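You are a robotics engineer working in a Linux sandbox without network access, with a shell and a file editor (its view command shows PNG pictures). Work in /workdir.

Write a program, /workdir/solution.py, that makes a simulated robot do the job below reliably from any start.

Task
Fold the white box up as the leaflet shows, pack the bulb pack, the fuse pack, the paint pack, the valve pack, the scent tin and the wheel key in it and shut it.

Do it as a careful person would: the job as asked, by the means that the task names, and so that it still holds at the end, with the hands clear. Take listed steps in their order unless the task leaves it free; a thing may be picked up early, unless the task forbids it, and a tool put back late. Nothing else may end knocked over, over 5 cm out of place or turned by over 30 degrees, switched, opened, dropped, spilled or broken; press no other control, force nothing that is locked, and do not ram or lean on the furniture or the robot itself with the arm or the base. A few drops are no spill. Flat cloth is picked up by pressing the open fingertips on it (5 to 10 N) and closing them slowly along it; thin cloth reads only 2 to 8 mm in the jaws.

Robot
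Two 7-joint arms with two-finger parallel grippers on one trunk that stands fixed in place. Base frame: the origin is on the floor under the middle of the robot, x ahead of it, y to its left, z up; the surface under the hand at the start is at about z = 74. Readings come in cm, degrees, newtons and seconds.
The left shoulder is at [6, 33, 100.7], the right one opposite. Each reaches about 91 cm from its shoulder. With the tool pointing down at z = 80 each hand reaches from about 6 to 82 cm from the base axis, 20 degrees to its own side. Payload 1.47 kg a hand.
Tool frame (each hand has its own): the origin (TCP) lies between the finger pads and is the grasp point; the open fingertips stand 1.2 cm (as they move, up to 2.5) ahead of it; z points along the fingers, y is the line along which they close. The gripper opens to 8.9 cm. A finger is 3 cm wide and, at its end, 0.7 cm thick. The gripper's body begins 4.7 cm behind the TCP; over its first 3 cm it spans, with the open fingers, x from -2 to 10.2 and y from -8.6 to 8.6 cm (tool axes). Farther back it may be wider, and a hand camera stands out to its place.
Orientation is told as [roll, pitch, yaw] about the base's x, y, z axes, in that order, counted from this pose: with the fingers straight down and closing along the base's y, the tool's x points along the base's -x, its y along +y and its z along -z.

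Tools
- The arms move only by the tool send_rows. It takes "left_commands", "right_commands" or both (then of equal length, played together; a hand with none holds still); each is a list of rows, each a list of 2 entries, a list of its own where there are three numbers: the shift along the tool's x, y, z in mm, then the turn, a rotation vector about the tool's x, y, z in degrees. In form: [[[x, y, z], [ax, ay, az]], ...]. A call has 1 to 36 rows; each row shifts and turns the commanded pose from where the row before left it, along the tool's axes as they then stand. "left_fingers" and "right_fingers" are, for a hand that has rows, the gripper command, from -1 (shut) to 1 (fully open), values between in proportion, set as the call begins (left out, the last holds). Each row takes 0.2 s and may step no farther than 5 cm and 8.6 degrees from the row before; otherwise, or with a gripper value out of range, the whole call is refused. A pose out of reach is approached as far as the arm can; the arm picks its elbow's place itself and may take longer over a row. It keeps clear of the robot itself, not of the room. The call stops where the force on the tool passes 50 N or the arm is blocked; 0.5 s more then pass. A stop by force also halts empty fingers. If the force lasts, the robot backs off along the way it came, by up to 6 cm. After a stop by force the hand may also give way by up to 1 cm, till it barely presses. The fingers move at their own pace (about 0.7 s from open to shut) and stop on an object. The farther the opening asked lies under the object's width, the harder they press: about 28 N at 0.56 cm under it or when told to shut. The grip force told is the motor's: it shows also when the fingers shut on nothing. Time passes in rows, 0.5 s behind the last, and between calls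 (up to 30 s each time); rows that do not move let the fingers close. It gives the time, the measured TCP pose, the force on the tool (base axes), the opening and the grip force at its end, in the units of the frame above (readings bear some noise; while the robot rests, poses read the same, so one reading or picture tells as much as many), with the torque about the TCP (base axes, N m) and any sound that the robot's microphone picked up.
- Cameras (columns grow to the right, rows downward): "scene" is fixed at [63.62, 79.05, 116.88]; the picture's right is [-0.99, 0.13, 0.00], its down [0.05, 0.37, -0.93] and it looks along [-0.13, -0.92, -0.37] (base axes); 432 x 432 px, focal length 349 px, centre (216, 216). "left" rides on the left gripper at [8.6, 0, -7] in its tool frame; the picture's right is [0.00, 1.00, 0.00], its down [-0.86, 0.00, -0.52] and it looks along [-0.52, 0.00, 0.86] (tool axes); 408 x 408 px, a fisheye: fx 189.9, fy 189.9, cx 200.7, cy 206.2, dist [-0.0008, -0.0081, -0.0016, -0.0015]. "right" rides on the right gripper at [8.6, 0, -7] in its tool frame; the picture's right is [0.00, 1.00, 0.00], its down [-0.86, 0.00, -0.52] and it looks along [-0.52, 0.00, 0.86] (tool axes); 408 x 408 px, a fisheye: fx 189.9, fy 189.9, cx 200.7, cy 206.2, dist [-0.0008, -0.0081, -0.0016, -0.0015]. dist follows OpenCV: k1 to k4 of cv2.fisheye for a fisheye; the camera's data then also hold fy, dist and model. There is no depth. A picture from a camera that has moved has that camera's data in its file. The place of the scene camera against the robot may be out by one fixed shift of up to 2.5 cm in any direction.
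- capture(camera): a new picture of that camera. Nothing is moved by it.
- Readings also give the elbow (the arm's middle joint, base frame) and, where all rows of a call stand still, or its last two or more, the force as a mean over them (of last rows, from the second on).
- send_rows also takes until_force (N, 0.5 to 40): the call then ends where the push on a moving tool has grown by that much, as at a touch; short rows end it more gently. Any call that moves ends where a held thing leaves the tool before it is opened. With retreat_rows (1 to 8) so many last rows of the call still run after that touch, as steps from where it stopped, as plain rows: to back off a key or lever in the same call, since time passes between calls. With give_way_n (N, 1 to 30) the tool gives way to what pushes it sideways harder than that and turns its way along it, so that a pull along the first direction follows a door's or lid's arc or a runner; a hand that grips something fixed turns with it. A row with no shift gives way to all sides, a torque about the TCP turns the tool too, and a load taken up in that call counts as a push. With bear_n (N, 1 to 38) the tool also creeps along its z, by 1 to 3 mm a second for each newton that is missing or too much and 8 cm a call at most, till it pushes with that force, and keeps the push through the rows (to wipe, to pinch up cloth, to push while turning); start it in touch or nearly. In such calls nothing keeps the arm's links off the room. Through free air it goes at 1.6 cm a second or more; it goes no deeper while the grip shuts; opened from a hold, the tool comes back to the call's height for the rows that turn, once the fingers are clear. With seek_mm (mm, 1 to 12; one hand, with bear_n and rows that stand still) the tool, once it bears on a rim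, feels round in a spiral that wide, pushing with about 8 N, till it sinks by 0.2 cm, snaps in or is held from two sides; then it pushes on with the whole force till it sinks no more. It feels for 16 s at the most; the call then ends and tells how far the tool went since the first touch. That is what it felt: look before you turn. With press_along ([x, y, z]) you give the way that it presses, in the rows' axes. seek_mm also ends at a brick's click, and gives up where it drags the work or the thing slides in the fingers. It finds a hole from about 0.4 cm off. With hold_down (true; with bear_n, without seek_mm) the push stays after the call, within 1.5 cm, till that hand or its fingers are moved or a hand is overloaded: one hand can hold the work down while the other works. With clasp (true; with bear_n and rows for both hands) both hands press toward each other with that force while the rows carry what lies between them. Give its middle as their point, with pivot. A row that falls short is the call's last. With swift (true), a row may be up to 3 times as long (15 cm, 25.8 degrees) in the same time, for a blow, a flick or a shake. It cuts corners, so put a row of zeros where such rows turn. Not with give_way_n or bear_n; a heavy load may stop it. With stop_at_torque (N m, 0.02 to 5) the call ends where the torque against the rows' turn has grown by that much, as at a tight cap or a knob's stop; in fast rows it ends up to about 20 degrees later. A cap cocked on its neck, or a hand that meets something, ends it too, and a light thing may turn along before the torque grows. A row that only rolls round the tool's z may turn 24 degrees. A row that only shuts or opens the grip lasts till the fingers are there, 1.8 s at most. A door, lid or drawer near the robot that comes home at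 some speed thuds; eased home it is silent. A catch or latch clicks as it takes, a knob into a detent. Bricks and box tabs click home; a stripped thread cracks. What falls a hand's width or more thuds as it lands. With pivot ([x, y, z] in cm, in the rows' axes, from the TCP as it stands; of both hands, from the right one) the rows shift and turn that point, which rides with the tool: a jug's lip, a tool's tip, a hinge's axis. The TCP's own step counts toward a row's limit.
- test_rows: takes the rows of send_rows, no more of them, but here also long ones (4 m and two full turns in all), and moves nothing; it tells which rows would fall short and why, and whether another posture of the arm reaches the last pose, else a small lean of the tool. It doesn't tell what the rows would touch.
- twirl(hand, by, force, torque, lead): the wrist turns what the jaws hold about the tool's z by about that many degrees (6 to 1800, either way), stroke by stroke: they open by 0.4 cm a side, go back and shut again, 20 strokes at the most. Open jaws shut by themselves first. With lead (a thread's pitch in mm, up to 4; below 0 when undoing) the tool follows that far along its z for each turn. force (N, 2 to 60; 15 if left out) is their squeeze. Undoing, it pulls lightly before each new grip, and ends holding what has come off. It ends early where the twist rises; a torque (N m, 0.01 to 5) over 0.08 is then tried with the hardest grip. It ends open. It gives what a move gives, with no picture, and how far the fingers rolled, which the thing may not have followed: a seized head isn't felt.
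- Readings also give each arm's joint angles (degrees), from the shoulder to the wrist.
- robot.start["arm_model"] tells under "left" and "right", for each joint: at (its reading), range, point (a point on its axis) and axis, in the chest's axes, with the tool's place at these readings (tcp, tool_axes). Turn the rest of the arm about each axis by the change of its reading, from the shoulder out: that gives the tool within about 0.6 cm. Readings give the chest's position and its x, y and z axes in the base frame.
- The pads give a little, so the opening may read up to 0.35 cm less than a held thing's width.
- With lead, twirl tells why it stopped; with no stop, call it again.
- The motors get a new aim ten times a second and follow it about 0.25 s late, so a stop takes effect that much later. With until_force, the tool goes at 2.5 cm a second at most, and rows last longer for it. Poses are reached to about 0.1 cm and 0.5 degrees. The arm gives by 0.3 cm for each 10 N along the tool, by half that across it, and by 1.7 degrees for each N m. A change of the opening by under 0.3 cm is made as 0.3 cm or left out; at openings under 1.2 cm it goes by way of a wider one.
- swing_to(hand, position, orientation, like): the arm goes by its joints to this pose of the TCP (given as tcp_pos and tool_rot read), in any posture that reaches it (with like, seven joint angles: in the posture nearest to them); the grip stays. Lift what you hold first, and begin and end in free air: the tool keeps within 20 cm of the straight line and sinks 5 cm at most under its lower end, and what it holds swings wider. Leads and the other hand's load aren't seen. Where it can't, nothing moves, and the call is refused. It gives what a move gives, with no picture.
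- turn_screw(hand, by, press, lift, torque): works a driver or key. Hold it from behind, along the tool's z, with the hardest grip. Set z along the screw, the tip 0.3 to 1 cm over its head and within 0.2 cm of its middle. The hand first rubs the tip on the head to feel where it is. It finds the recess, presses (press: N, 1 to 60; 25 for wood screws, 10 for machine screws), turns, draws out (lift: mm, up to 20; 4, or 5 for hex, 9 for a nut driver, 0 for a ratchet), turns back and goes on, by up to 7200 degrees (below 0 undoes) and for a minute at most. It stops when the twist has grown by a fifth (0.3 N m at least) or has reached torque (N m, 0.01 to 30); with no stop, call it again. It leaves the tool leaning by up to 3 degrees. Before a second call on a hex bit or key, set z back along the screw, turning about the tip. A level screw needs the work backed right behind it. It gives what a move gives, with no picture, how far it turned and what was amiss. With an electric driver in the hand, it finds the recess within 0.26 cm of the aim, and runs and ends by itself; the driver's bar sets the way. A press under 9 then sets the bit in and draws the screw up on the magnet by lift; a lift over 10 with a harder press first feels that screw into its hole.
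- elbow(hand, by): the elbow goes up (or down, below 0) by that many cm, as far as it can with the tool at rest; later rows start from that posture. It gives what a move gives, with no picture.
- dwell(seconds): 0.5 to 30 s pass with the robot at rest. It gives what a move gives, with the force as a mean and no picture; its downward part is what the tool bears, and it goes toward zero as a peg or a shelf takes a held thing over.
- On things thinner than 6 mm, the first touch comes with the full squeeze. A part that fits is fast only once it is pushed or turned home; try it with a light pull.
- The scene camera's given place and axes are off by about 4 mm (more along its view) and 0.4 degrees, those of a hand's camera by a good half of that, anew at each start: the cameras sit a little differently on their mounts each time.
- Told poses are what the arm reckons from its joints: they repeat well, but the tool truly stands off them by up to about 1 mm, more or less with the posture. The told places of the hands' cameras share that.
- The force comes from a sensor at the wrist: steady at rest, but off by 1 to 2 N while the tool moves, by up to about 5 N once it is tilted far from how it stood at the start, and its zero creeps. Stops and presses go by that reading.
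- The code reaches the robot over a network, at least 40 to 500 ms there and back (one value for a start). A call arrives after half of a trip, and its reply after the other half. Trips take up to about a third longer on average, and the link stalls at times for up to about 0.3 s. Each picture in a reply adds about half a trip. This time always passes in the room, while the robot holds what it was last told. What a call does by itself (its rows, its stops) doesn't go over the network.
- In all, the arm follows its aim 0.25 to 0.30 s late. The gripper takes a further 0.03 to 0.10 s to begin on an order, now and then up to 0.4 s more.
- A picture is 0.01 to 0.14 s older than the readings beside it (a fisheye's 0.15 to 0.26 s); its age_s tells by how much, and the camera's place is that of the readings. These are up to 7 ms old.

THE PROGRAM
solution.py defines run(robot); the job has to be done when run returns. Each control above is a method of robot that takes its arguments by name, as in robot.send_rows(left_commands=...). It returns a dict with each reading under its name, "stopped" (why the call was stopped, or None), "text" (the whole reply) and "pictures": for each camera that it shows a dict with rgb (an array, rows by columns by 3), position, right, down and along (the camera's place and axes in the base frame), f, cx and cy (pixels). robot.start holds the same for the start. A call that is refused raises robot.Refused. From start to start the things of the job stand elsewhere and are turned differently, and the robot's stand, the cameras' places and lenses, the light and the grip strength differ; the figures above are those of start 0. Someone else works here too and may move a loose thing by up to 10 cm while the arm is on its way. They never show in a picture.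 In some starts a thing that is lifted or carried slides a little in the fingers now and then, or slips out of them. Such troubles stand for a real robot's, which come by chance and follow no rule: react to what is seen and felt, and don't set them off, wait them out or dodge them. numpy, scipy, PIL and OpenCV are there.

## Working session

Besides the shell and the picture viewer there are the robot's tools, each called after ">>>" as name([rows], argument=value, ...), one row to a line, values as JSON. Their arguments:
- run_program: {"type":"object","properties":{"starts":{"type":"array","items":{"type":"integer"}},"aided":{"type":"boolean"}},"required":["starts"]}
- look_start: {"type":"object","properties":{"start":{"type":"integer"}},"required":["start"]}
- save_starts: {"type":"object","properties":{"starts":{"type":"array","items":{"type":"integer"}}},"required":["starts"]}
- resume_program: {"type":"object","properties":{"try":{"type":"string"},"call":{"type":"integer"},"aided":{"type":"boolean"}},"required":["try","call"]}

Start 0 reads:
t: 0.0
left_tcp_pos: [45.4, 9.0, 103.82]
left_tool_rot: [0.0, -0.1, 0.0]
left_contact_force: [0.0, 0.0, 0.0]
left_torque: [0.0, 0.0, 0.0]
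left_finger_gap: 8.87
left_grip_force: 0.0
left_joint angles: [28.8, -3.5, 2.6, 109.1, 0.1, 74.3, -148.8]
left_elbow: [8.91, 31.11, 130.28]
right_tcp_pos: [46.64, -22.3, 100.94]
right_tool_rot: [0.0, 0.0, 0.0]
right_contact_force: [0.0, 0.0, 0.0]
right_torque: [0.0, 0.0, 0.0]
right_finger_gap: 8.87
right_grip_force: 0.0
right_joint angles: [92.2, -31.4, -64.2, 120.0, -28.8, 76.7, -141.0]
right_elbow: [11.21, -46.1, 126.89]
chest position: [0.01, -0.01, 100.71]
chest axes: [[1.0, 0.0004, 0.0], [-0.0004, 1.0, 0.0], [0.0, 0.0, 1.0]]
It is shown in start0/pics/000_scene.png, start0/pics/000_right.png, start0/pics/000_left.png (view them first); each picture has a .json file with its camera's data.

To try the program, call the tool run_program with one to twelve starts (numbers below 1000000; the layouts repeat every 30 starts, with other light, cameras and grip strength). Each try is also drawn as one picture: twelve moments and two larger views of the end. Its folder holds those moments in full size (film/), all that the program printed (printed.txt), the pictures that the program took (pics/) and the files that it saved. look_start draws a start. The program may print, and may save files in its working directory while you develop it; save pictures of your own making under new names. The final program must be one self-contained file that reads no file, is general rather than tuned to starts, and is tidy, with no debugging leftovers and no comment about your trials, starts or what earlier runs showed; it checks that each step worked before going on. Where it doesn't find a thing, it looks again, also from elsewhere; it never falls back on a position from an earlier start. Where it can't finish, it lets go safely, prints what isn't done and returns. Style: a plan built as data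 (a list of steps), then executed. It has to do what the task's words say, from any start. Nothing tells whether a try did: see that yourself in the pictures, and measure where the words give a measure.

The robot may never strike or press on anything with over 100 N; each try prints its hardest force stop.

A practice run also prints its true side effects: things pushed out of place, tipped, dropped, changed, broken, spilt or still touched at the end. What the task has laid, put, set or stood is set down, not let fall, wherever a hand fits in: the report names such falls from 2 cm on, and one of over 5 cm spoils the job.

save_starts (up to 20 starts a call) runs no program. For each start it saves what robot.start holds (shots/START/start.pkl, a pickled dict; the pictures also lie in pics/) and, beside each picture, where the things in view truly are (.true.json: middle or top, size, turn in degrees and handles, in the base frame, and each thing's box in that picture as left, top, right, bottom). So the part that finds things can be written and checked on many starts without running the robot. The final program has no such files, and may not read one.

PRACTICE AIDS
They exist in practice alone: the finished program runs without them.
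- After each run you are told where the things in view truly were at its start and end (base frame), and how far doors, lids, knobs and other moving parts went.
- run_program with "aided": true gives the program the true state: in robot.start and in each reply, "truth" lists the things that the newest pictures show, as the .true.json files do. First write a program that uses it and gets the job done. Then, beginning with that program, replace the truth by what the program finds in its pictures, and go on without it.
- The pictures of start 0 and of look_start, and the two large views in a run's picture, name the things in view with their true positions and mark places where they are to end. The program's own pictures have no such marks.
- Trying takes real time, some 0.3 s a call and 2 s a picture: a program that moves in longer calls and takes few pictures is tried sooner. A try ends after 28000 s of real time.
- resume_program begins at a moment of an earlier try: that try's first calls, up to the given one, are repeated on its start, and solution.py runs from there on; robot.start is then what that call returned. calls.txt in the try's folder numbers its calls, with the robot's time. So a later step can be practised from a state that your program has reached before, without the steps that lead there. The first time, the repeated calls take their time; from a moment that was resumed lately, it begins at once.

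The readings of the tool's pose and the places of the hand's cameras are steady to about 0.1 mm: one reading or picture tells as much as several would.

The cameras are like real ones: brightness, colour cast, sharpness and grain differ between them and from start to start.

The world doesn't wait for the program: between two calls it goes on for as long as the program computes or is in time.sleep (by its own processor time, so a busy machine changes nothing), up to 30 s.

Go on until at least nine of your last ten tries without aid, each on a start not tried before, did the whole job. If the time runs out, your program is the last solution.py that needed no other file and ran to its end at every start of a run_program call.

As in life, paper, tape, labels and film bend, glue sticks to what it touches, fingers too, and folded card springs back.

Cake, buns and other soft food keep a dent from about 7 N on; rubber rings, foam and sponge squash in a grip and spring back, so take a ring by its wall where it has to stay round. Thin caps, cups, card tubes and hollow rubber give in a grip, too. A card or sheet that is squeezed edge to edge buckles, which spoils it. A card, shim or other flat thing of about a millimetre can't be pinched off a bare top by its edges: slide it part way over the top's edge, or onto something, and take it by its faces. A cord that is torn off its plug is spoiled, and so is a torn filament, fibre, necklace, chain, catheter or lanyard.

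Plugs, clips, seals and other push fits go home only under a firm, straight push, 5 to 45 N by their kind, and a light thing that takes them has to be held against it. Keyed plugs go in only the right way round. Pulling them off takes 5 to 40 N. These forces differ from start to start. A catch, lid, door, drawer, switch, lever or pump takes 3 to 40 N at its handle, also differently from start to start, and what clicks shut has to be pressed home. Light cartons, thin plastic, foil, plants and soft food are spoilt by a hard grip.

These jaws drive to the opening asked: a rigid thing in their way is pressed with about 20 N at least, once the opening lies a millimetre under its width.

```bash
cd /workdir; ls -laR . | head -50; cat start0/pics/*.json; nproc; free -g; python3 -c "import cv2, scipy, numpy; print(cv2.__version__, scipy.__version__, numpy.__version__)"; pip list 2>/dev/null
```

```text
.:
total 16
drwxr-xr-x  4 agent agent 4096 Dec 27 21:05 .
drwxr-xr-x 22 root  root  4096 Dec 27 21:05 ..
drwxr-xr-x  2 agent agent 4096 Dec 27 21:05 pics
drwxr-xr-x  3 agent agent 4096 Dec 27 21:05 start0

./pics:
total 8
drwxr-xr-x 2 agent agent 4096 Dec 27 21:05 .
drwxr-xr-x 4 agent agent 4096 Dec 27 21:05 ..

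./start0:
total 12
drwxr-xr-x 3 agent agent 4096 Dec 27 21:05 .
drwxr-xr-x 4 agent agent 4096 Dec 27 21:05 ..
drwxr-xr-x 2 agent agent 4096 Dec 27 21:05 pics

./start0/pics:
total 796
drwxr-xr-x 2 agent agent   4096 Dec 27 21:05 .
drwxr-xr-x 3 agent agent   4096 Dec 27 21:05 ..
-rw-r--r-- 1 agent agent    273 Jan  1  1970 000_left.json
-rw-r--r-- 1 agent agent 226445 Jan  1  1970 000_left.png
-rw-r--r-- 1 agent agent    274 Jan  1  1970 000_right.json
-rw-r--r-- 1 agent agent 240326 Jan  1  1970 000_right.png
-rw-r--r-- 1 agent agent    195 Jan  1  1970 000_scene.json
-rw-r--r-- 1 agent agent 321401 Jan  1  1970 000_scene.png
{"position": [36.83, 9.02, 110.77], "right": [0.0032, 1.0, -0.0005], "down": [0.8555, -0.0025, 0.5178], "along": [0.5178, -0.0021, -0.8555], "f": 189.9, "cx": 200.7, "cy": 206.2, "fy": 189.9, "dist": [-0.0008, -0.0081, -0.0016, -0.0015], "model": "fisheye", "age_s": 0.208}{"position": [38.04, -22.28, 107.96], "right": [0.0028, 1.0, -0.0007], "down": [0.8558, -0.0021, 0.5172], "along": [0.5172, -0.002, -0.8558], "f": 189.9, "cx": 200.7, "cy": 206.2, "fy": 189.9, "dist": [-0.0008, -0.0081, -0.0016, -0.0015], "model": "fisheye", "age_s": 0.192}{"position": [63.62, 79.05, 116.88], "right": [-0.9909, 0.1348, 0.0], "down": [0.0504, 0.3704, -0.9275], "along": [-0.1251, -0.919, -0.3738], "f": 348.8, "cx": 216.0, "cy": 216.0, "age_s": 0.107}2
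               total        used        free      shared  buff/cache   available
Mem:               3           0           3           0           0           3
Swap:              0           0           0
4.12.0 1.16.1 2.3.5
```

View /workdir/start0/pics/000_scene.png

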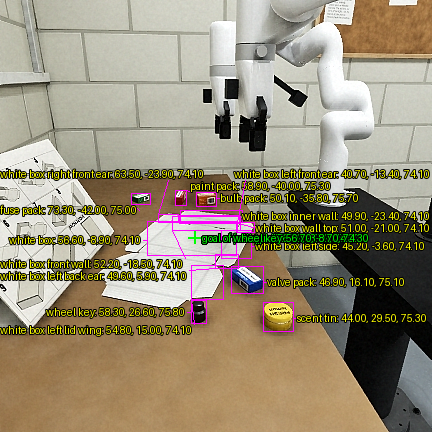

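View /workdir/start0/pics/000_left.png

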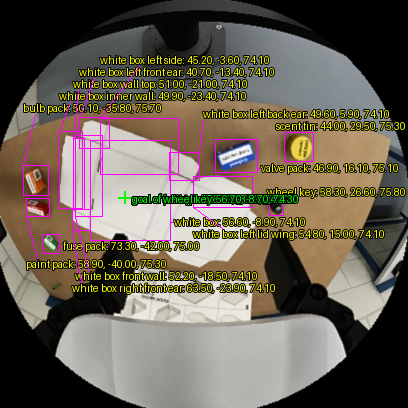

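View /workdir/start0/pics/000_right.png

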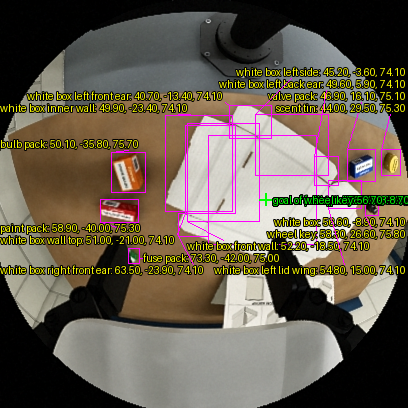

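>>> save_starts(starts=[0,1,2,3,4,5,6,7,8,9,10,11,12,13,14,15,16,17,18,19])

```text
shots/0: start.pkl, pics/000_scene.true.json, pics/000_right.true.json, pics/000_left.true.json
shots/1: start.pkl, pics/000_scene.true.json, pics/000_right.true.json, pics/000_left.true.json
shots/2: start.pkl, pics/000_scene.true.json, pics/000_right.true.json, pics/000_left.true.json
shots/3: start.pkl, pics/000_scene.true.json, pics/000_right.true.json, pics/000_left.true.json
shots/4: start.pkl, pics/000_scene.true.json, pics/000_right.true.json, pics/000_left.true.json
shots/5: start.pkl, pics/000_scene.true.json, pics/000_right.true.json, pics/000_left.true.json
shots/6: start.pkl, pics/000_scene.true.json, pics/000_right.true.json, pics/000_left.true.json
shots/7: start.pkl, pics/000_scene.true.json, pics/000_right.true.json, pics/000_left.true.json
shots/8: start.pkl, pics/000_scene.true.json, pics/000_right.true.json, pics/000_left.true.json
shots/9: start.pkl, pics/000_scene.true.json, pics/000_right.true.json, pics/000_left.true.json
shots/10: start.pkl, pics/000_scene.true.json, pics/000_right.true.json, pics/000_left.true.json
shots/11: start.pkl, pics/000_scene.true.json, pics/000_right.true.json, pics/000_left.true.json
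shots/12: start.pkl, pics/000_scene.true.json, pics/000_right.true.json, pics/000_left.true.json
shots/13: start.pkl, pics/000_scene.true.json, pics/000_right.true.json, pics/000_left.true.json
shots/14: start.pkl, pics/000_scene.true.json, pics/000_right.true.json, pics/000_left.true.json
shots/15: start.pkl, pics/000_scene.true.json, pics/000_right.true.json, pics/000_left.true.json
shots/16: start.pkl, pics/000_scene.true.json, pics/000_right.true.json, pics/000_left.true.json
shots/17: start.pkl, pics/000_scene.true.json, pics/000_right.true.json, pics/000_left.true.json
shots/18: start.pkl, pics/000_scene.true.json, pics/000_right.true.json, pics/000_left.true.json
shots/19: start.pkl, pics/000_scene.true.json, pics/000_right.true.json, pics/000_left.true.json
```

>>> save_starts(starts=[20,21,22,23,24,25,26,27,28,29])

```text
shots/20: start.pkl, pics/000_scene.true.json, pics/000_right.true.json, pics/000_left.true.json
shots/21: start.pkl, pics/000_scene.true.json, pics/000_right.true.json, pics/000_left.true.json
shots/22: start.pkl, pics/000_scene.true.json, pics/000_right.true.json, pics/000_left.true.json
shots/23: start.pkl, pics/000_scene.true.json, pics/000_right.true.json, pics/000_left.true.json
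shots/24: start.pkl, pics/000_scene.true.json, pics/000_right.true.json, pics/000_left.true.json
shots/25: start.pkl, pics/000_scene.true.json, pics/000_right.true.json, pics/000_left.true.json
shots/26: start.pkl, pics/000_scene.true.json, pics/000_right.true.json, pics/000_left.true.json
shots/27: start.pkl, pics/000_scene.true.json, pics/000_right.true.json, pics/000_left.true.json
shots/28: start.pkl, pics/000_scene.true.json, pics/000_right.true.json, pics/000_left.true.json
shots/29: start.pkl, pics/000_scene.true.json, pics/000_right.true.json, pics/000_left.true.json
```

```bash
cd /workdir; ls -R shots/0; cat shots/0/pics/000_scene.true.json; echo; python3 -c "
import pickle
d=pickle.load(open('shots/0/start.pkl','rb'))
for k,v in d.items():
    if k=='pictures':
        for c,p in v.items(): print(c,{a:(b if a!='rgb' else b.shape) for a,b in p.items()})
    else: print(k,v)
"
```

```text
shots/0:
pics
start.pkl

shots/0/pics:
000_left.json
000_left.png
000_left.true.json
000_right.json
000_right.png
000_right.true.json
000_scene.json
000_scene.png
000_scene.true.json
{"time_s": 0.0, "things": [{"name": "white box", "centre": [56.6, -8.9, 74.1], "size": [20.3, 16.3, 0.3], "yaw": -25.0, "tilt": 0, "foot_top_z": [74.0, 74.3], "box": [147, 221, 236, 255]}, {"name": "bulb pack", "centre": [50.1, -35.8, 75.7], "size": [6.2, 3.8, 3.4], "yaw": 9.0, "tilt": 0, "foot_top_z": [74.0, 77.4], "box": [196, 192, 216, 206]}, {"name": "white box inside", "top": [56.7, -8.7, 74.3], "size": [17.6, 12.6], "yaw": -25.0}, {"name": "fuse pack", "centre": [73.3, -42.0, 75.0], "size": [5.2, 4.0, 2.0], "yaw": -138.0, "tilt": 0, "foot_top_z": [74.0, 76.0], "box": [131, 193, 150, 204]}, {"name": "paint pack", "centre": [58.9, -40.0, 75.3], "size": [8.4, 2.7, 2.7], "yaw": 77.0, "tilt": 0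, "foot_top_z": [74.0, 76.7], "box": [175, 190, 186, 205]}, {"name": "valve pack", "centre": [46.9, 16.1, 75.1], "size": [7.0, 3.6, 2.2], "yaw": -67.0, "tilt": 0, "foot_top_z": [74.0, 76.2], "box": [231, 266, 263, 293]}, {"name": "scent tin", "centre": [44.0, 29.5, 75.3], "size": [5.2, 5.2, 2.7], "yaw": 1.0, "tilt": 0, "foot_top_z": [74.0, 76.7], "box": [263, 302, 293, 331]}, {"name": "wheel key", "centre": [58.3, 26.6, 75.8], "size": [2.8, 2.8, 3.6], "yaw": 89.0, "tilt": 0, "foot_top_z": [74.0, 77.6], "box": [191, 300, 206, 323]}, {"name": "white box inner wall", "centre": [49.9, -23.4, 74.1], "handles": [[49.2, -24.8, 74.1]], "moves": "turns", "axis": [-0.91, 0.42, 0.0], "pivot": [50.9, -21.3, 74.1], "now": 0.0, "shut_open": [90.0, 0.0], "box": [180, 210, 242, 222]}, {"name": "white box wall top", "centre": [51.0, -21.0, 74.1], "moves": "turns", "axis": [-0.91, 0.42, 0.0], "pivot": [51.2, -20.7, 74.1], "now": -0.0, "shut_open": [90.0, 0.0], "box": [179, 215, 239, 223]}, {"name": "white box front wall", "centre": [52.2, -18.5, 74.1], "moves": "turns", "axis": [-0.91, 0.42, 0.0], "pivot": [53.2, -16.3, 74.1], "now": -0.0, "shut_open": [90.0, 0.0], "box": [172, 216, 240, 230]}, {"name": "white box left front ear", "centre": [40.7, -13.4, 74.1], "handles": [[40.6, -15.9, 74.1]], "moves": "turns", "axis": [-0.91, 0.42, 0.0], "pivot": [41.8, -10.7, 74.1], "now": -0.0, "shut_open": [90.0, 0.0], "box": [237, 222, 254, 232]}, {"name": "white box left back ear", "centre": [49.6, 5.9, 74.1], "handles": [[51.3, 7.4, 74.1]], "moves": "turns", "axis": [0.91, -0.42, 0.0], "pivot": [48.4, 3.5, 74.1], "now": 0.0, "shut_open": [90.0, 0.0], "box": [215, 254, 238, 268]}, {"name": "white box left lid wing", "centre": [54.8, 15.0, 74.1], "handles": [[54.1, 16.5, 74.1]], "moves": "turns", "axis":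 [0.42, 0.91, 0.0], "pivot": [56.4, 13.9, 74.1], "now": 0.0, "shut_open": [90.0, 0.0], "box": [191, 265, 223, 299]}, {"name": "white box right front ear", "centre": [63.5, -23.9, 74.1], "handles": [[62.2, -25.8, 74.1]], "moves": "turns", "axis": [-0.91, 0.42, 0.0], "pivot": [64.8, -21.3, 74.1], "now": -0.0, "shut_open": [90.0, 0.0], "box": [158, 214, 178, 222]}, {"name": "white box left side", "centre": [45.2, -3.6, 74.1], "moves": "turns", "axis": [0.42, 0.91, 0.0], "pivot": [47.4, -4.6, 74.1], "now": 0.0, "shut_open": [90.0, 0.0], "box": [221, 230, 251, 258]}]}
stopped None
text t: 0.0
left_tcp_pos: [45.4, 9.0, 103.82]
left_tool_rot: [0.0, -0.1, 0.0]
left_contact_force: [0.0, 0.0, 0.0]
left_torque: [0.0, 0.0, 0.0]
left_finger_gap: 8.87
left_grip_force: 0.0
left_joint angles: [28.8, -3.5, 2.6, 109.1, 0.1, 74.3, -148.8]
left_elbow: [8.91, 31.11, 130.28]
right_tcp_pos: [46.64, -22.3, 100.94]
right_tool_rot: [0.0, 0.0, 0.0]
right_contact_force: [0.0, 0.0, 0.0]
right_torque: [0.0, 0.0, 0.0]
right_finger_gap: 8.87
right_grip_force: 0.0
right_joint angles: [92.2, -31.4, -64.2, 120.0, -28.8, 76.7, -141.0]
right_elbow: [11.21, -46.1, 126.89]
chest position: [0.01, -0.01, 100.71]
chest axes: [[1.0, 0.0004, 0.0], [-0.0004, 1.0, 0.0], [0.0, 0.0, 1.0]]
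t 0.0
left_tcp_pos [45.4, 9.0, 103.82]
left_tool_rot [0.0, -0.1, 0.0]
left_contact_force [0.0, 0.0, 0.0]
left_torque [0.0, 0.0, 0.0]
left_finger_gap 8.87
left_grip_force 0.0
left_joint angles [28.8, -3.5, 2.6, 109.1, 0.1, 74.3, -148.8]
left_elbow [8.91, 31.11, 130.28]
right_tcp_pos [46.64, -22.3, 100.94]
right_tool_rot [0.0, 0.0, 0.0]
right_contact_force [0.0, 0.0, 0.0]
right_torque [0.0, 0.0, 0.0]
right_finger_gap 8.87
right_grip_force 0.0
right_joint angles [92.2, -31.4, -64.2, 120.0, -28.8, 76.7, -141.0]
right_elbow [11.21, -46.1, 126.89]
chest position [0.01, -0.01, 100.71]
chest axes [[1.0, 0.0004, 0.0], [-0.0004, 1.0, 0.0], [0.0, 0.0, 1.0]]
scene {'position': array([ 63.62,  79.05, 116.88]), 'right': array([-0.9909,  0.1348,  0.    ]), 'down': array([ 0.0504,  0.3704, -0.9275]), 'along': array([-0.1251, -0.919 , -0.3738]), 'f': 348.8, 'cx': 216.0, 'cy': 216.0, 'age_s': 0.107, 'rgb': (432, 432, 3)}
right {'position': array([ 38.04, -22.28, 107.96]), 'right': array([ 2.8e-03,  1.0e+00, -7.0e-04]), 'down': array([ 0.8558, -0.0021,  0.5172]), 'along': array([ 0.5172, -0.002 , -0.8558]), 'f': 189.9, 'cx': 200.7, 'cy': 206.2, 'fy': 189.9, 'dist': array([-0.0008, -0.0081, -0.0016, -0.0015]), 'model': 'fisheye', 'age_s': 0.192, 'rgb': (408, 408, 3)}
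left {'position': array([ 36.83,   9.02, 110.77]), 'right': array([ 3.2e-03,  1.0e+00, -5.0e-04]), 'down': array([ 0.8555, -0.0025,  0.5178]), 'along': array([ 0.5178, -0.0021, -0.8555]), 'f': 189.9, 'cx': 200.7, 'cy': 206.2, 'fy': 189.9, 'dist': array([-0.0008, -0.0081, -0.0016, -0.0015]), 'model': 'fisheye', 'age_s': 0.208, 'rgb': (408, 408, 3)}
arm_model {'left': {'at': [28.75, -3.49, 2.56, 109.13, 0.14, 74.29, -148.79], 'range': [[-175.0, 175.0], [-116.0, 118.0], [-175.0, 175.0], [-3.0, 181.0], [-175.0, 175.0], [-95.0, 178.0], [-175.0, 175.0]], 'point': [[6.0, 33.0, 0.0], [6.0, 33.0, 0.0], [4.44, 33.86, 29.25], [8.91, 31.13, 29.57], [38.88, 12.91, 27.79], [38.88, 12.91, 27.79], [45.39, 8.97, 18.1]], 'axis': [[0.0, 0.0, -1.0], [0.481, 0.8767, 0.0], [0.0534, -0.0293, -0.9981], [0.5197, 0.8544, 0.0027], [-0.8231, 0.4998, 0.2696], [0.5191, 0.8547, 0.0004], [-0.0012, 0.0002, 1.0]], 'slides': [False, False, False, False, False, False, False], 'tcp': [45.4, 8.96, 3.12], 'tool_axes': [[-1.0, 0.0011, -0.0012], [0.0011, 1.0, -0.0002], [0.0012, -0.0002, -1.0]]}, 'right': {'at': [92.18, -31.36, -64.2, 120.0, -28.82, 76.65, -141.0], 'range': [[-175.0, 175.0], [-116.0, 118.0], [-175.0, 175.0], [-3.0, 181.0], [-175.0, 175.0], [-95.0, 178.0], [-175.0, 175.0]], 'point': [[6.0, -33.0, 0.0], [6.0, -33.0, 0.0], [6.58, -48.24, 25.02], [11.23, -46.11, 26.21], [40.72, -27.09, 24.91], [40.72, -27.09, 24.91], [46.63, -22.31, 15.21]], 'axis': [[0.0, 0.0, 1.0], [-0.9993, -0.0381, 0.0], [0.0198, -0.5201, 0.8539], [-0.4642, 0.7516, 0.4686], [0.7569, 0.6114, -0.2308], [-0.6285, 0.7778, -0.0005], [0.0004, -0.0004, -1.0]], 'slides': [False, False, False, False, False, False, False], 'tcp': [46.64, -22.32, 0.23], 'tool_axes': [[-1.0, 0.001, -0.0004], [0.001, 1.0, -0.0004], [0.0004, -0.0004, -1.0]]}}
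```

```bash
cd /workdir; mkdir -p tmp; python3 -c "
from PIL import Image
for c in ['scene','left','right']:
    im=Image.open(f'shots/0/pics/000_{c}.png'); im.resize((im.width*3,im.height*3),Image.LANCZOS).save(f'tmp/s0_{c}.png')
"
```

```text
(no output)
```

View /workdir/tmp/s0_scene.png

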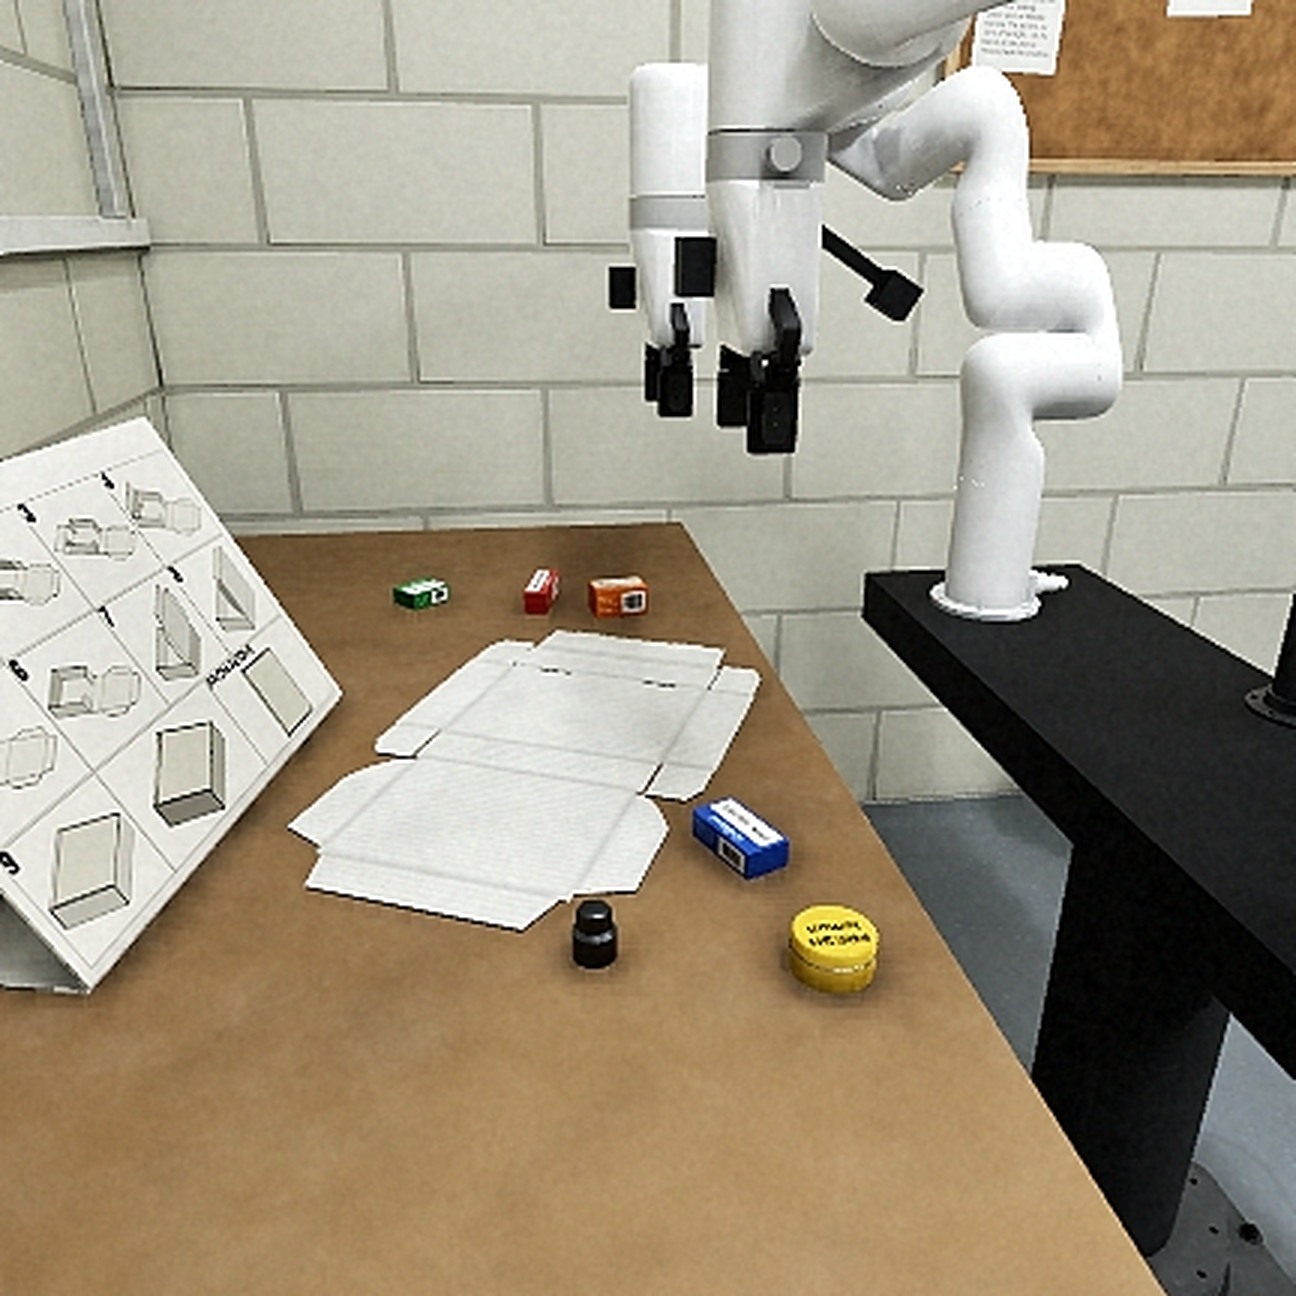

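View /workdir/tmp/s0_left.png

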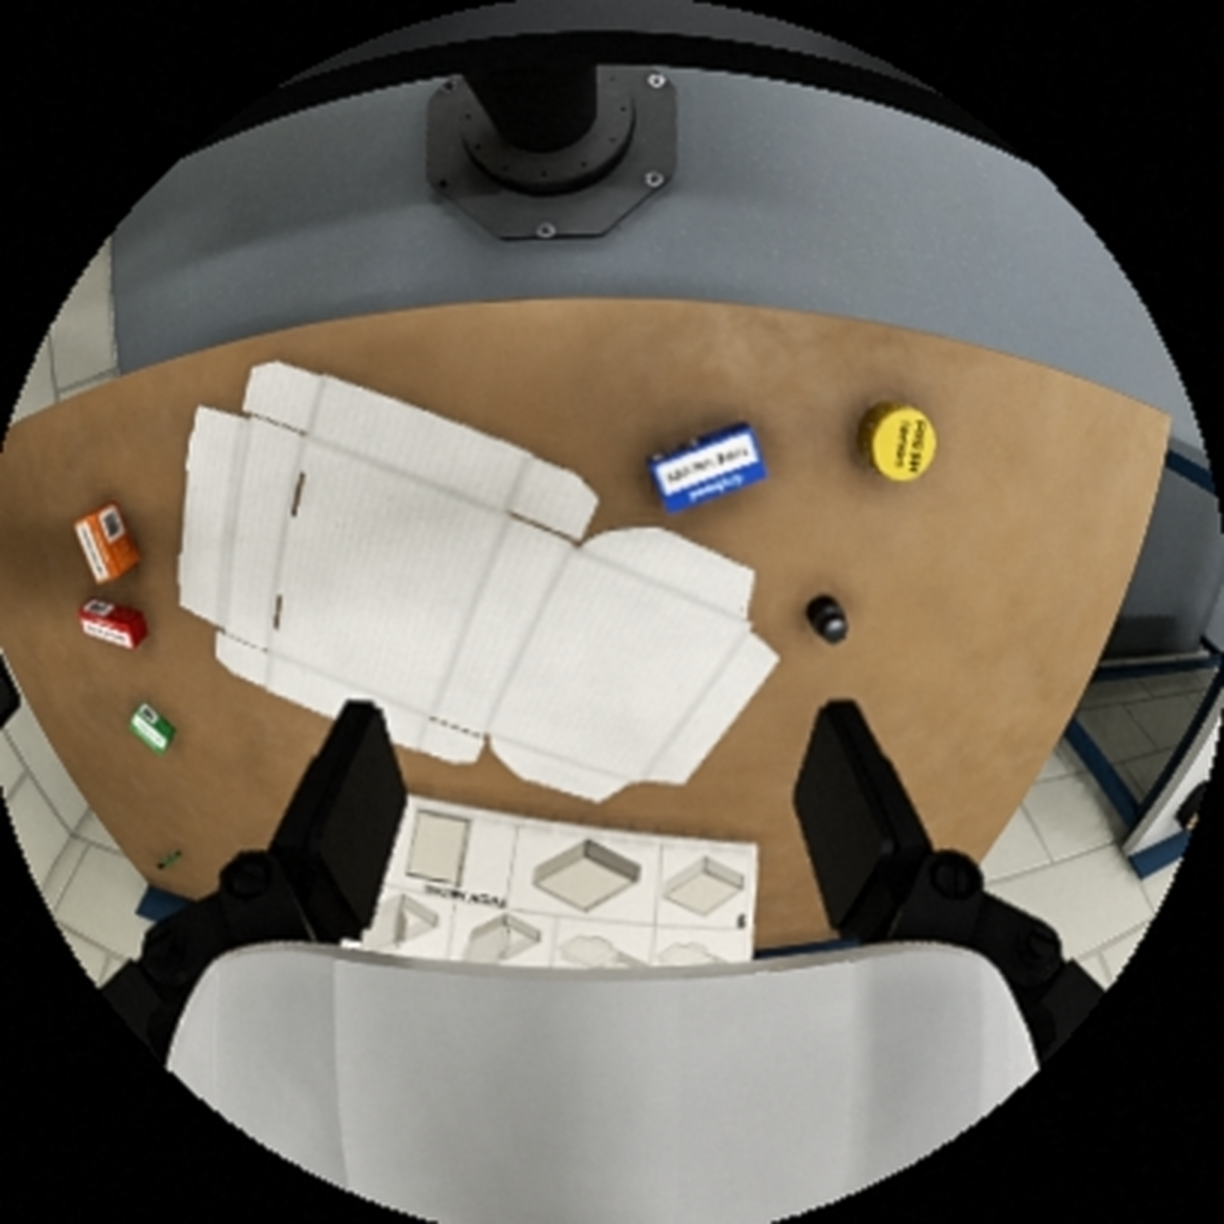

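```bash
cd /workdir; python3 -c "
import json,glob
for s in range(30):
    T={}
    for c in ['scene','left','right']:
        for t in json.load(open(f'shots/{s}/pics/000_{c}.true.json'))['things']: T[t['name']]=t
    b=T['white box']
    print(s,'box',b['centre'],b['size'],b['yaw'],'inside',T['white box inside']['size'] if 'white box inside' in T else None)
    for n,t in T.items():
        if not n.startswith('white box'): print('    ',n,t.get('centre'),t.get('size'),t.get('yaw'))
" > tmp/all.txt; grep box tmp/all.txt; head -60 tmp/all.txt
python3 -c "
from PIL import Image
for k in range(2):
    M=Image.new('RGB',(408*5,408*3))
    for i in range(15):
        s=k*15+i
        M.paste(Image.open(f'shots/{s}/pics/000_left.png'),(408*(i%5),408*(i//5)))
    M.save(f'tmp/m{k}.png')
"
```

```text
0 box [56.6, -8.9, 74.1] [20.3, 16.3, 0.3] -25.0 inside [17.6, 12.6]
1 box [62.6, -14.9, 74.1] [20.3, 16.3, 0.3] -6.0 inside [17.6, 12.6]
2 box [60.8, 14.4, 74.1] [20.3, 16.3, 0.3] 160.0 inside [17.6, 12.6]
3 box [64.6, -5.6, 74.1] [20.3, 16.3, 0.3] 15.0 inside [17.6, 12.6]
4 box [55.6, -17.9, 74.1] [20.3, 16.3, 0.3] 2.0 inside [17.6, 12.6]
5 box [54.5, -8.8, 74.1] [20.3, 16.3, 0.3] 37.0 inside [17.6, 12.6]
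6 box [61.3, 2.9, 74.1] [20.3, 16.3, 0.3] -23.0 inside [17.6, 12.6]
7 box [57.3, -21.2, 74.1] [20.3, 16.3, 0.3] 0.0 inside [17.6, 12.6]
8 box [58.1, -1.5, 74.1] [20.3, 16.3, 0.3] 2.0 inside [17.6, 12.6]
9 box [61.4, 8.6, 74.1] [20.3, 16.3, 0.3] -11.0 inside [17.6, 12.6]
10 box [56.3, -14.6, 74.1] [20.3, 16.3, 0.3] -23.0 inside [17.6, 12.6]
11 box [60.2, -0.9, 74.1] [20.3, 16.3, 0.3] 6.0 inside [17.6, 12.6]
12 box [54.6, -20.2, 74.1] [20.3, 16.3, 0.3] -1.0 inside [17.6, 12.6]
13 box [55.5, 11.2, 74.1] [20.3, 16.3, 0.3] 176.0 inside [17.6, 12.6]
14 box [50.1, 5.3, 74.1] [20.3, 16.3, 0.3] 178.0 inside [17.6, 12.6]
15 box [63.9, 3.3, 74.1] [20.3, 16.3, 0.3] 179.0 inside [17.6, 12.6]
16 box [58.8, -12.9, 74.1] [20.3, 16.3, 0.3] 12.0 inside [17.6, 12.6]
17 box [57.1, -9.1, 74.1] [20.3, 16.3, 0.3] 31.0 inside [17.6, 12.6]
18 box [54.1, -3.3, 74.1] [20.3, 16.3, 0.3] 14.0 inside [17.6, 12.6]
19 box [46.3, 3.4, 74.1] [20.3, 16.3, 0.3] 25.0 inside [17.6, 12.6]
20 box [55.2, 11.7, 74.1] [20.3, 16.3, 0.3] 166.0 inside [17.6, 12.6]
21 box [58.2, 7.8, 74.1] [20.3, 16.3, 0.3] -177.0 inside [17.6, 12.6]
22 box [61.4, -2.8, 74.1] [20.3, 16.3, 0.3] -5.0 inside [17.6, 12.6]
23 box [63.5, -19.6, 74.1] [20.3, 16.3, 0.3] -2.0 inside [17.6, 12.6]
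24 box [57.5, -1.0, 74.1] [20.3, 16.3, 0.3] -5.0 inside [17.6, 12.6]
25 box [47.1, -13.7, 74.1] [20.3, 16.3, 0.3] -12.0 inside [17.6, 12.6]
26 box [60.1, -18.6, 74.1] [20.3, 16.3, 0.3] 25.0 inside [17.6, 12.6]
27 box [62.8, -10.6, 74.1] [20.3, 16.3, 0.3] -6.0 inside [17.6, 12.6]
28 box [57.4, -12.4, 74.1] [20.3, 16.3, 0.3] 5.0 inside [17.6, 12.6]
29 box [55.7, -15.6, 74.1] [20.3, 16.3, 0.3] 24.0 inside [17.6, 12.6]
0 box [56.6, -8.9, 74.1] [20.3, 16.3, 0.3] -25.0 inside [17.6, 12.6]
     bulb pack [50.1, -35.8, 75.7] [6.2, 3.8, 3.4] 9.0
     fuse pack [73.3, -42.0, 75.0] [5.2, 4.0, 2.0] -138.0
     paint pack [58.9, -40.0, 75.3] [8.4, 2.7, 2.7] 77.0
     valve pack [46.9, 16.1, 75.1] [7.0, 3.6, 2.2] -67.0
     scent tin [44.0, 29.5, 75.3] [5.2, 5.2, 2.7] 1.0
     wheel key [58.3, 26.6, 75.8] [2.8, 2.8, 3.6] 89.0
1 box [62.6, -14.9, 74.1] [20.3, 16.3, 0.3] -6.0 inside [17.6, 12.6]
     bulb pack [80.9, -36.2, 75.7] [6.2, 3.8, 3.4] -39.0
     fuse pack [68.1, -47.3, 75.0] [5.2, 4.0, 2.0] 18.0
     paint pack [52.2, -49.0, 75.3] [8.4, 2.7, 2.7] 111.0
     valve pack [57.4, 39.4, 75.1] [7.0, 3.6, 2.2] -100.0
     scent tin [81.6, 18.1, 75.3] [5.2, 5.2, 2.7] -147.0
     wheel key [48.2, 5.9, 75.8] [2.8, 2.8, 3.6] -166.0
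2 box [60.8, 14.4, 74.1] [20.3, 16.3, 0.3] 160.0 inside [17.6, 12.6]
     bulb pack [76.1, -24.8, 75.7] [6.2, 3.8, 3.4] -33.0
     fuse pack [48.9, -29.3, 75.0] [5.2, 4.0, 2.0] 179.0
     paint pack [62.6, -38.9, 75.3] [8.4, 2.7, 2.7] -169.0
     valve pack [80.5, 35.5, 75.1] [7.0, 3.6, 2.2] -160.0
     scent tin [48.5, 38.4, 75.3] [5.2, 5.2, 2.7] 30.0
     wheel key [50.8, 46.3, 75.8] [2.8, 2.8, 3.6] 175.0
3 box [64.6, -5.6, 74.1] [20.3, 16.3, 0.3] 15.0 inside [17.6, 12.6]
     bulb pack [55.4, -37.5, 75.7] [6.2, 3.8, 3.4] 102.0
     fuse pack [68.3, -33.9, 75.0] [5.2, 4.0, 2.0] -54.0
     paint pack [84.5, -22.2, 75.3] [8.4, 2.7, 2.7] 15.0
     valve pack [72.8, 37.0, 75.1] [7.0, 3.6, 2.2] 16.0
     scent tin [59.4, 33.1, 75.3] [5.2, 5.2, 2.7] -167.0
     wheel key [51.3, 43.5, 75.8] [2.8, 2.8, 3.6] -65.0
4 box [55.6, -17.9, 74.1] [20.3, 16.3, 0.3] 2.0 inside [17.6, 12.6]
     bulb pack [65.3, -46.1, 75.7] [6.2, 3.8, 3.4] 78.0
     fuse pack [54.6, -50.1, 75.0] [5.2, 4.0, 2.0] 64.0
     paint pack [40.7, -52.1, 75.3] [8.4, 2.7, 2.7] 60.0
     valve pack [74.1, 22.4, 75.1] [7.0, 3.6, 2.2] 137.0
     scent tin [54.4, 23.7, 75.3] [5.2, 5.2, 2.7] -152.0
     wheel key [70.5, 36.3, 75.8] [2.8, 2.8, 3.6] 120.0
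5 box [54.5, -8.8, 74.1] [20.3, 16.3, 0.3] 37.0 inside [17.6, 12.6]
     bulb pack [44.7, -30.1, 75.7] [6.2, 3.8, 3.4] 22.0
     fuse pack [60.0, -41.8, 75.0] [5.2, 4.0, 2.0] 37.0
     paint pack [57.2, -55.0, 75.3] [8.4, 2.7, 2.7] -41.0
     valve pack [66.1, 24.3, 75.1] [7.0, 3.6, 2.2] 74.0
     scent tin [41.2, 27.3, 75.3] [5.2, 5.2, 2.7] -169.0
     wheel key [52.1, 25.9, 75.8] [2.8, 2.8, 3.6] -17.0
6 box [61.3, 2.9, 74.1] [20.3, 16.3, 0.3] -23.0 inside [17.6, 12.6]
     bulb pack [68.7, -33.4, 75.7] [6.2, 3.8, 3.4] -169.0
     fuse pack [49.6, -23.8, 75.0] [5.2, 4.0, 2.0] 19.0
     paint pack [54.1, -40.2, 75.3] [8.4, 2.7, 2.7] 73.0
     valve pack [65.2, 52.1, 75.1] [7.0, 3.6, 2.2] -35.0
     scent tin [71.4, 36.8, 75.3] [5.2, 5.2, 2.7] 44.0
     wheel key [48.5, 43.8, 75.8] [2.8, 2.8, 3.6] -66.0
7 box [57.3, -21.2, 74.1] [20.3, 16.3, 0.3] 0.0 inside [17.6, 12.6]
     bulb pack [42.4, -41.3, 75.7] [6.2, 3.8, 3.4] -30.0
     fuse pack [70.6, -40.9, 75.0] [5.2, 4.0, 2.0] 107.0
     paint pack [81.1, -46.0, 75.3] [8.4, 2.7, 2.7] -165.0
     valve pack [69.5, 29.3, 75.1] [7.0, 3.6, 2.2] -23.0
     scent tin [51.7, 23.0, 75.3] [5.2, 5.2, 2.7] 63.0
     wheel key [42.0, 18.7, 75.8] [2.8, 2.8, 3.6] 20.0
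8 box [58.1, -1.5, 74.1] [20.3, 16.3, 0.3] 2.0 inside [17.6, 12.6]
     bulb pack [64.9, -37.2, 75.7] [6.2, 3.8, 3.4] 72.0
     fuse pack [79.7, -39.0, 75.0] [5.2, 4.0, 2.0] 17.0
     paint pack [74.9, -28.5, 75.3] [8.4, 2.7, 2.7] 149.0
```

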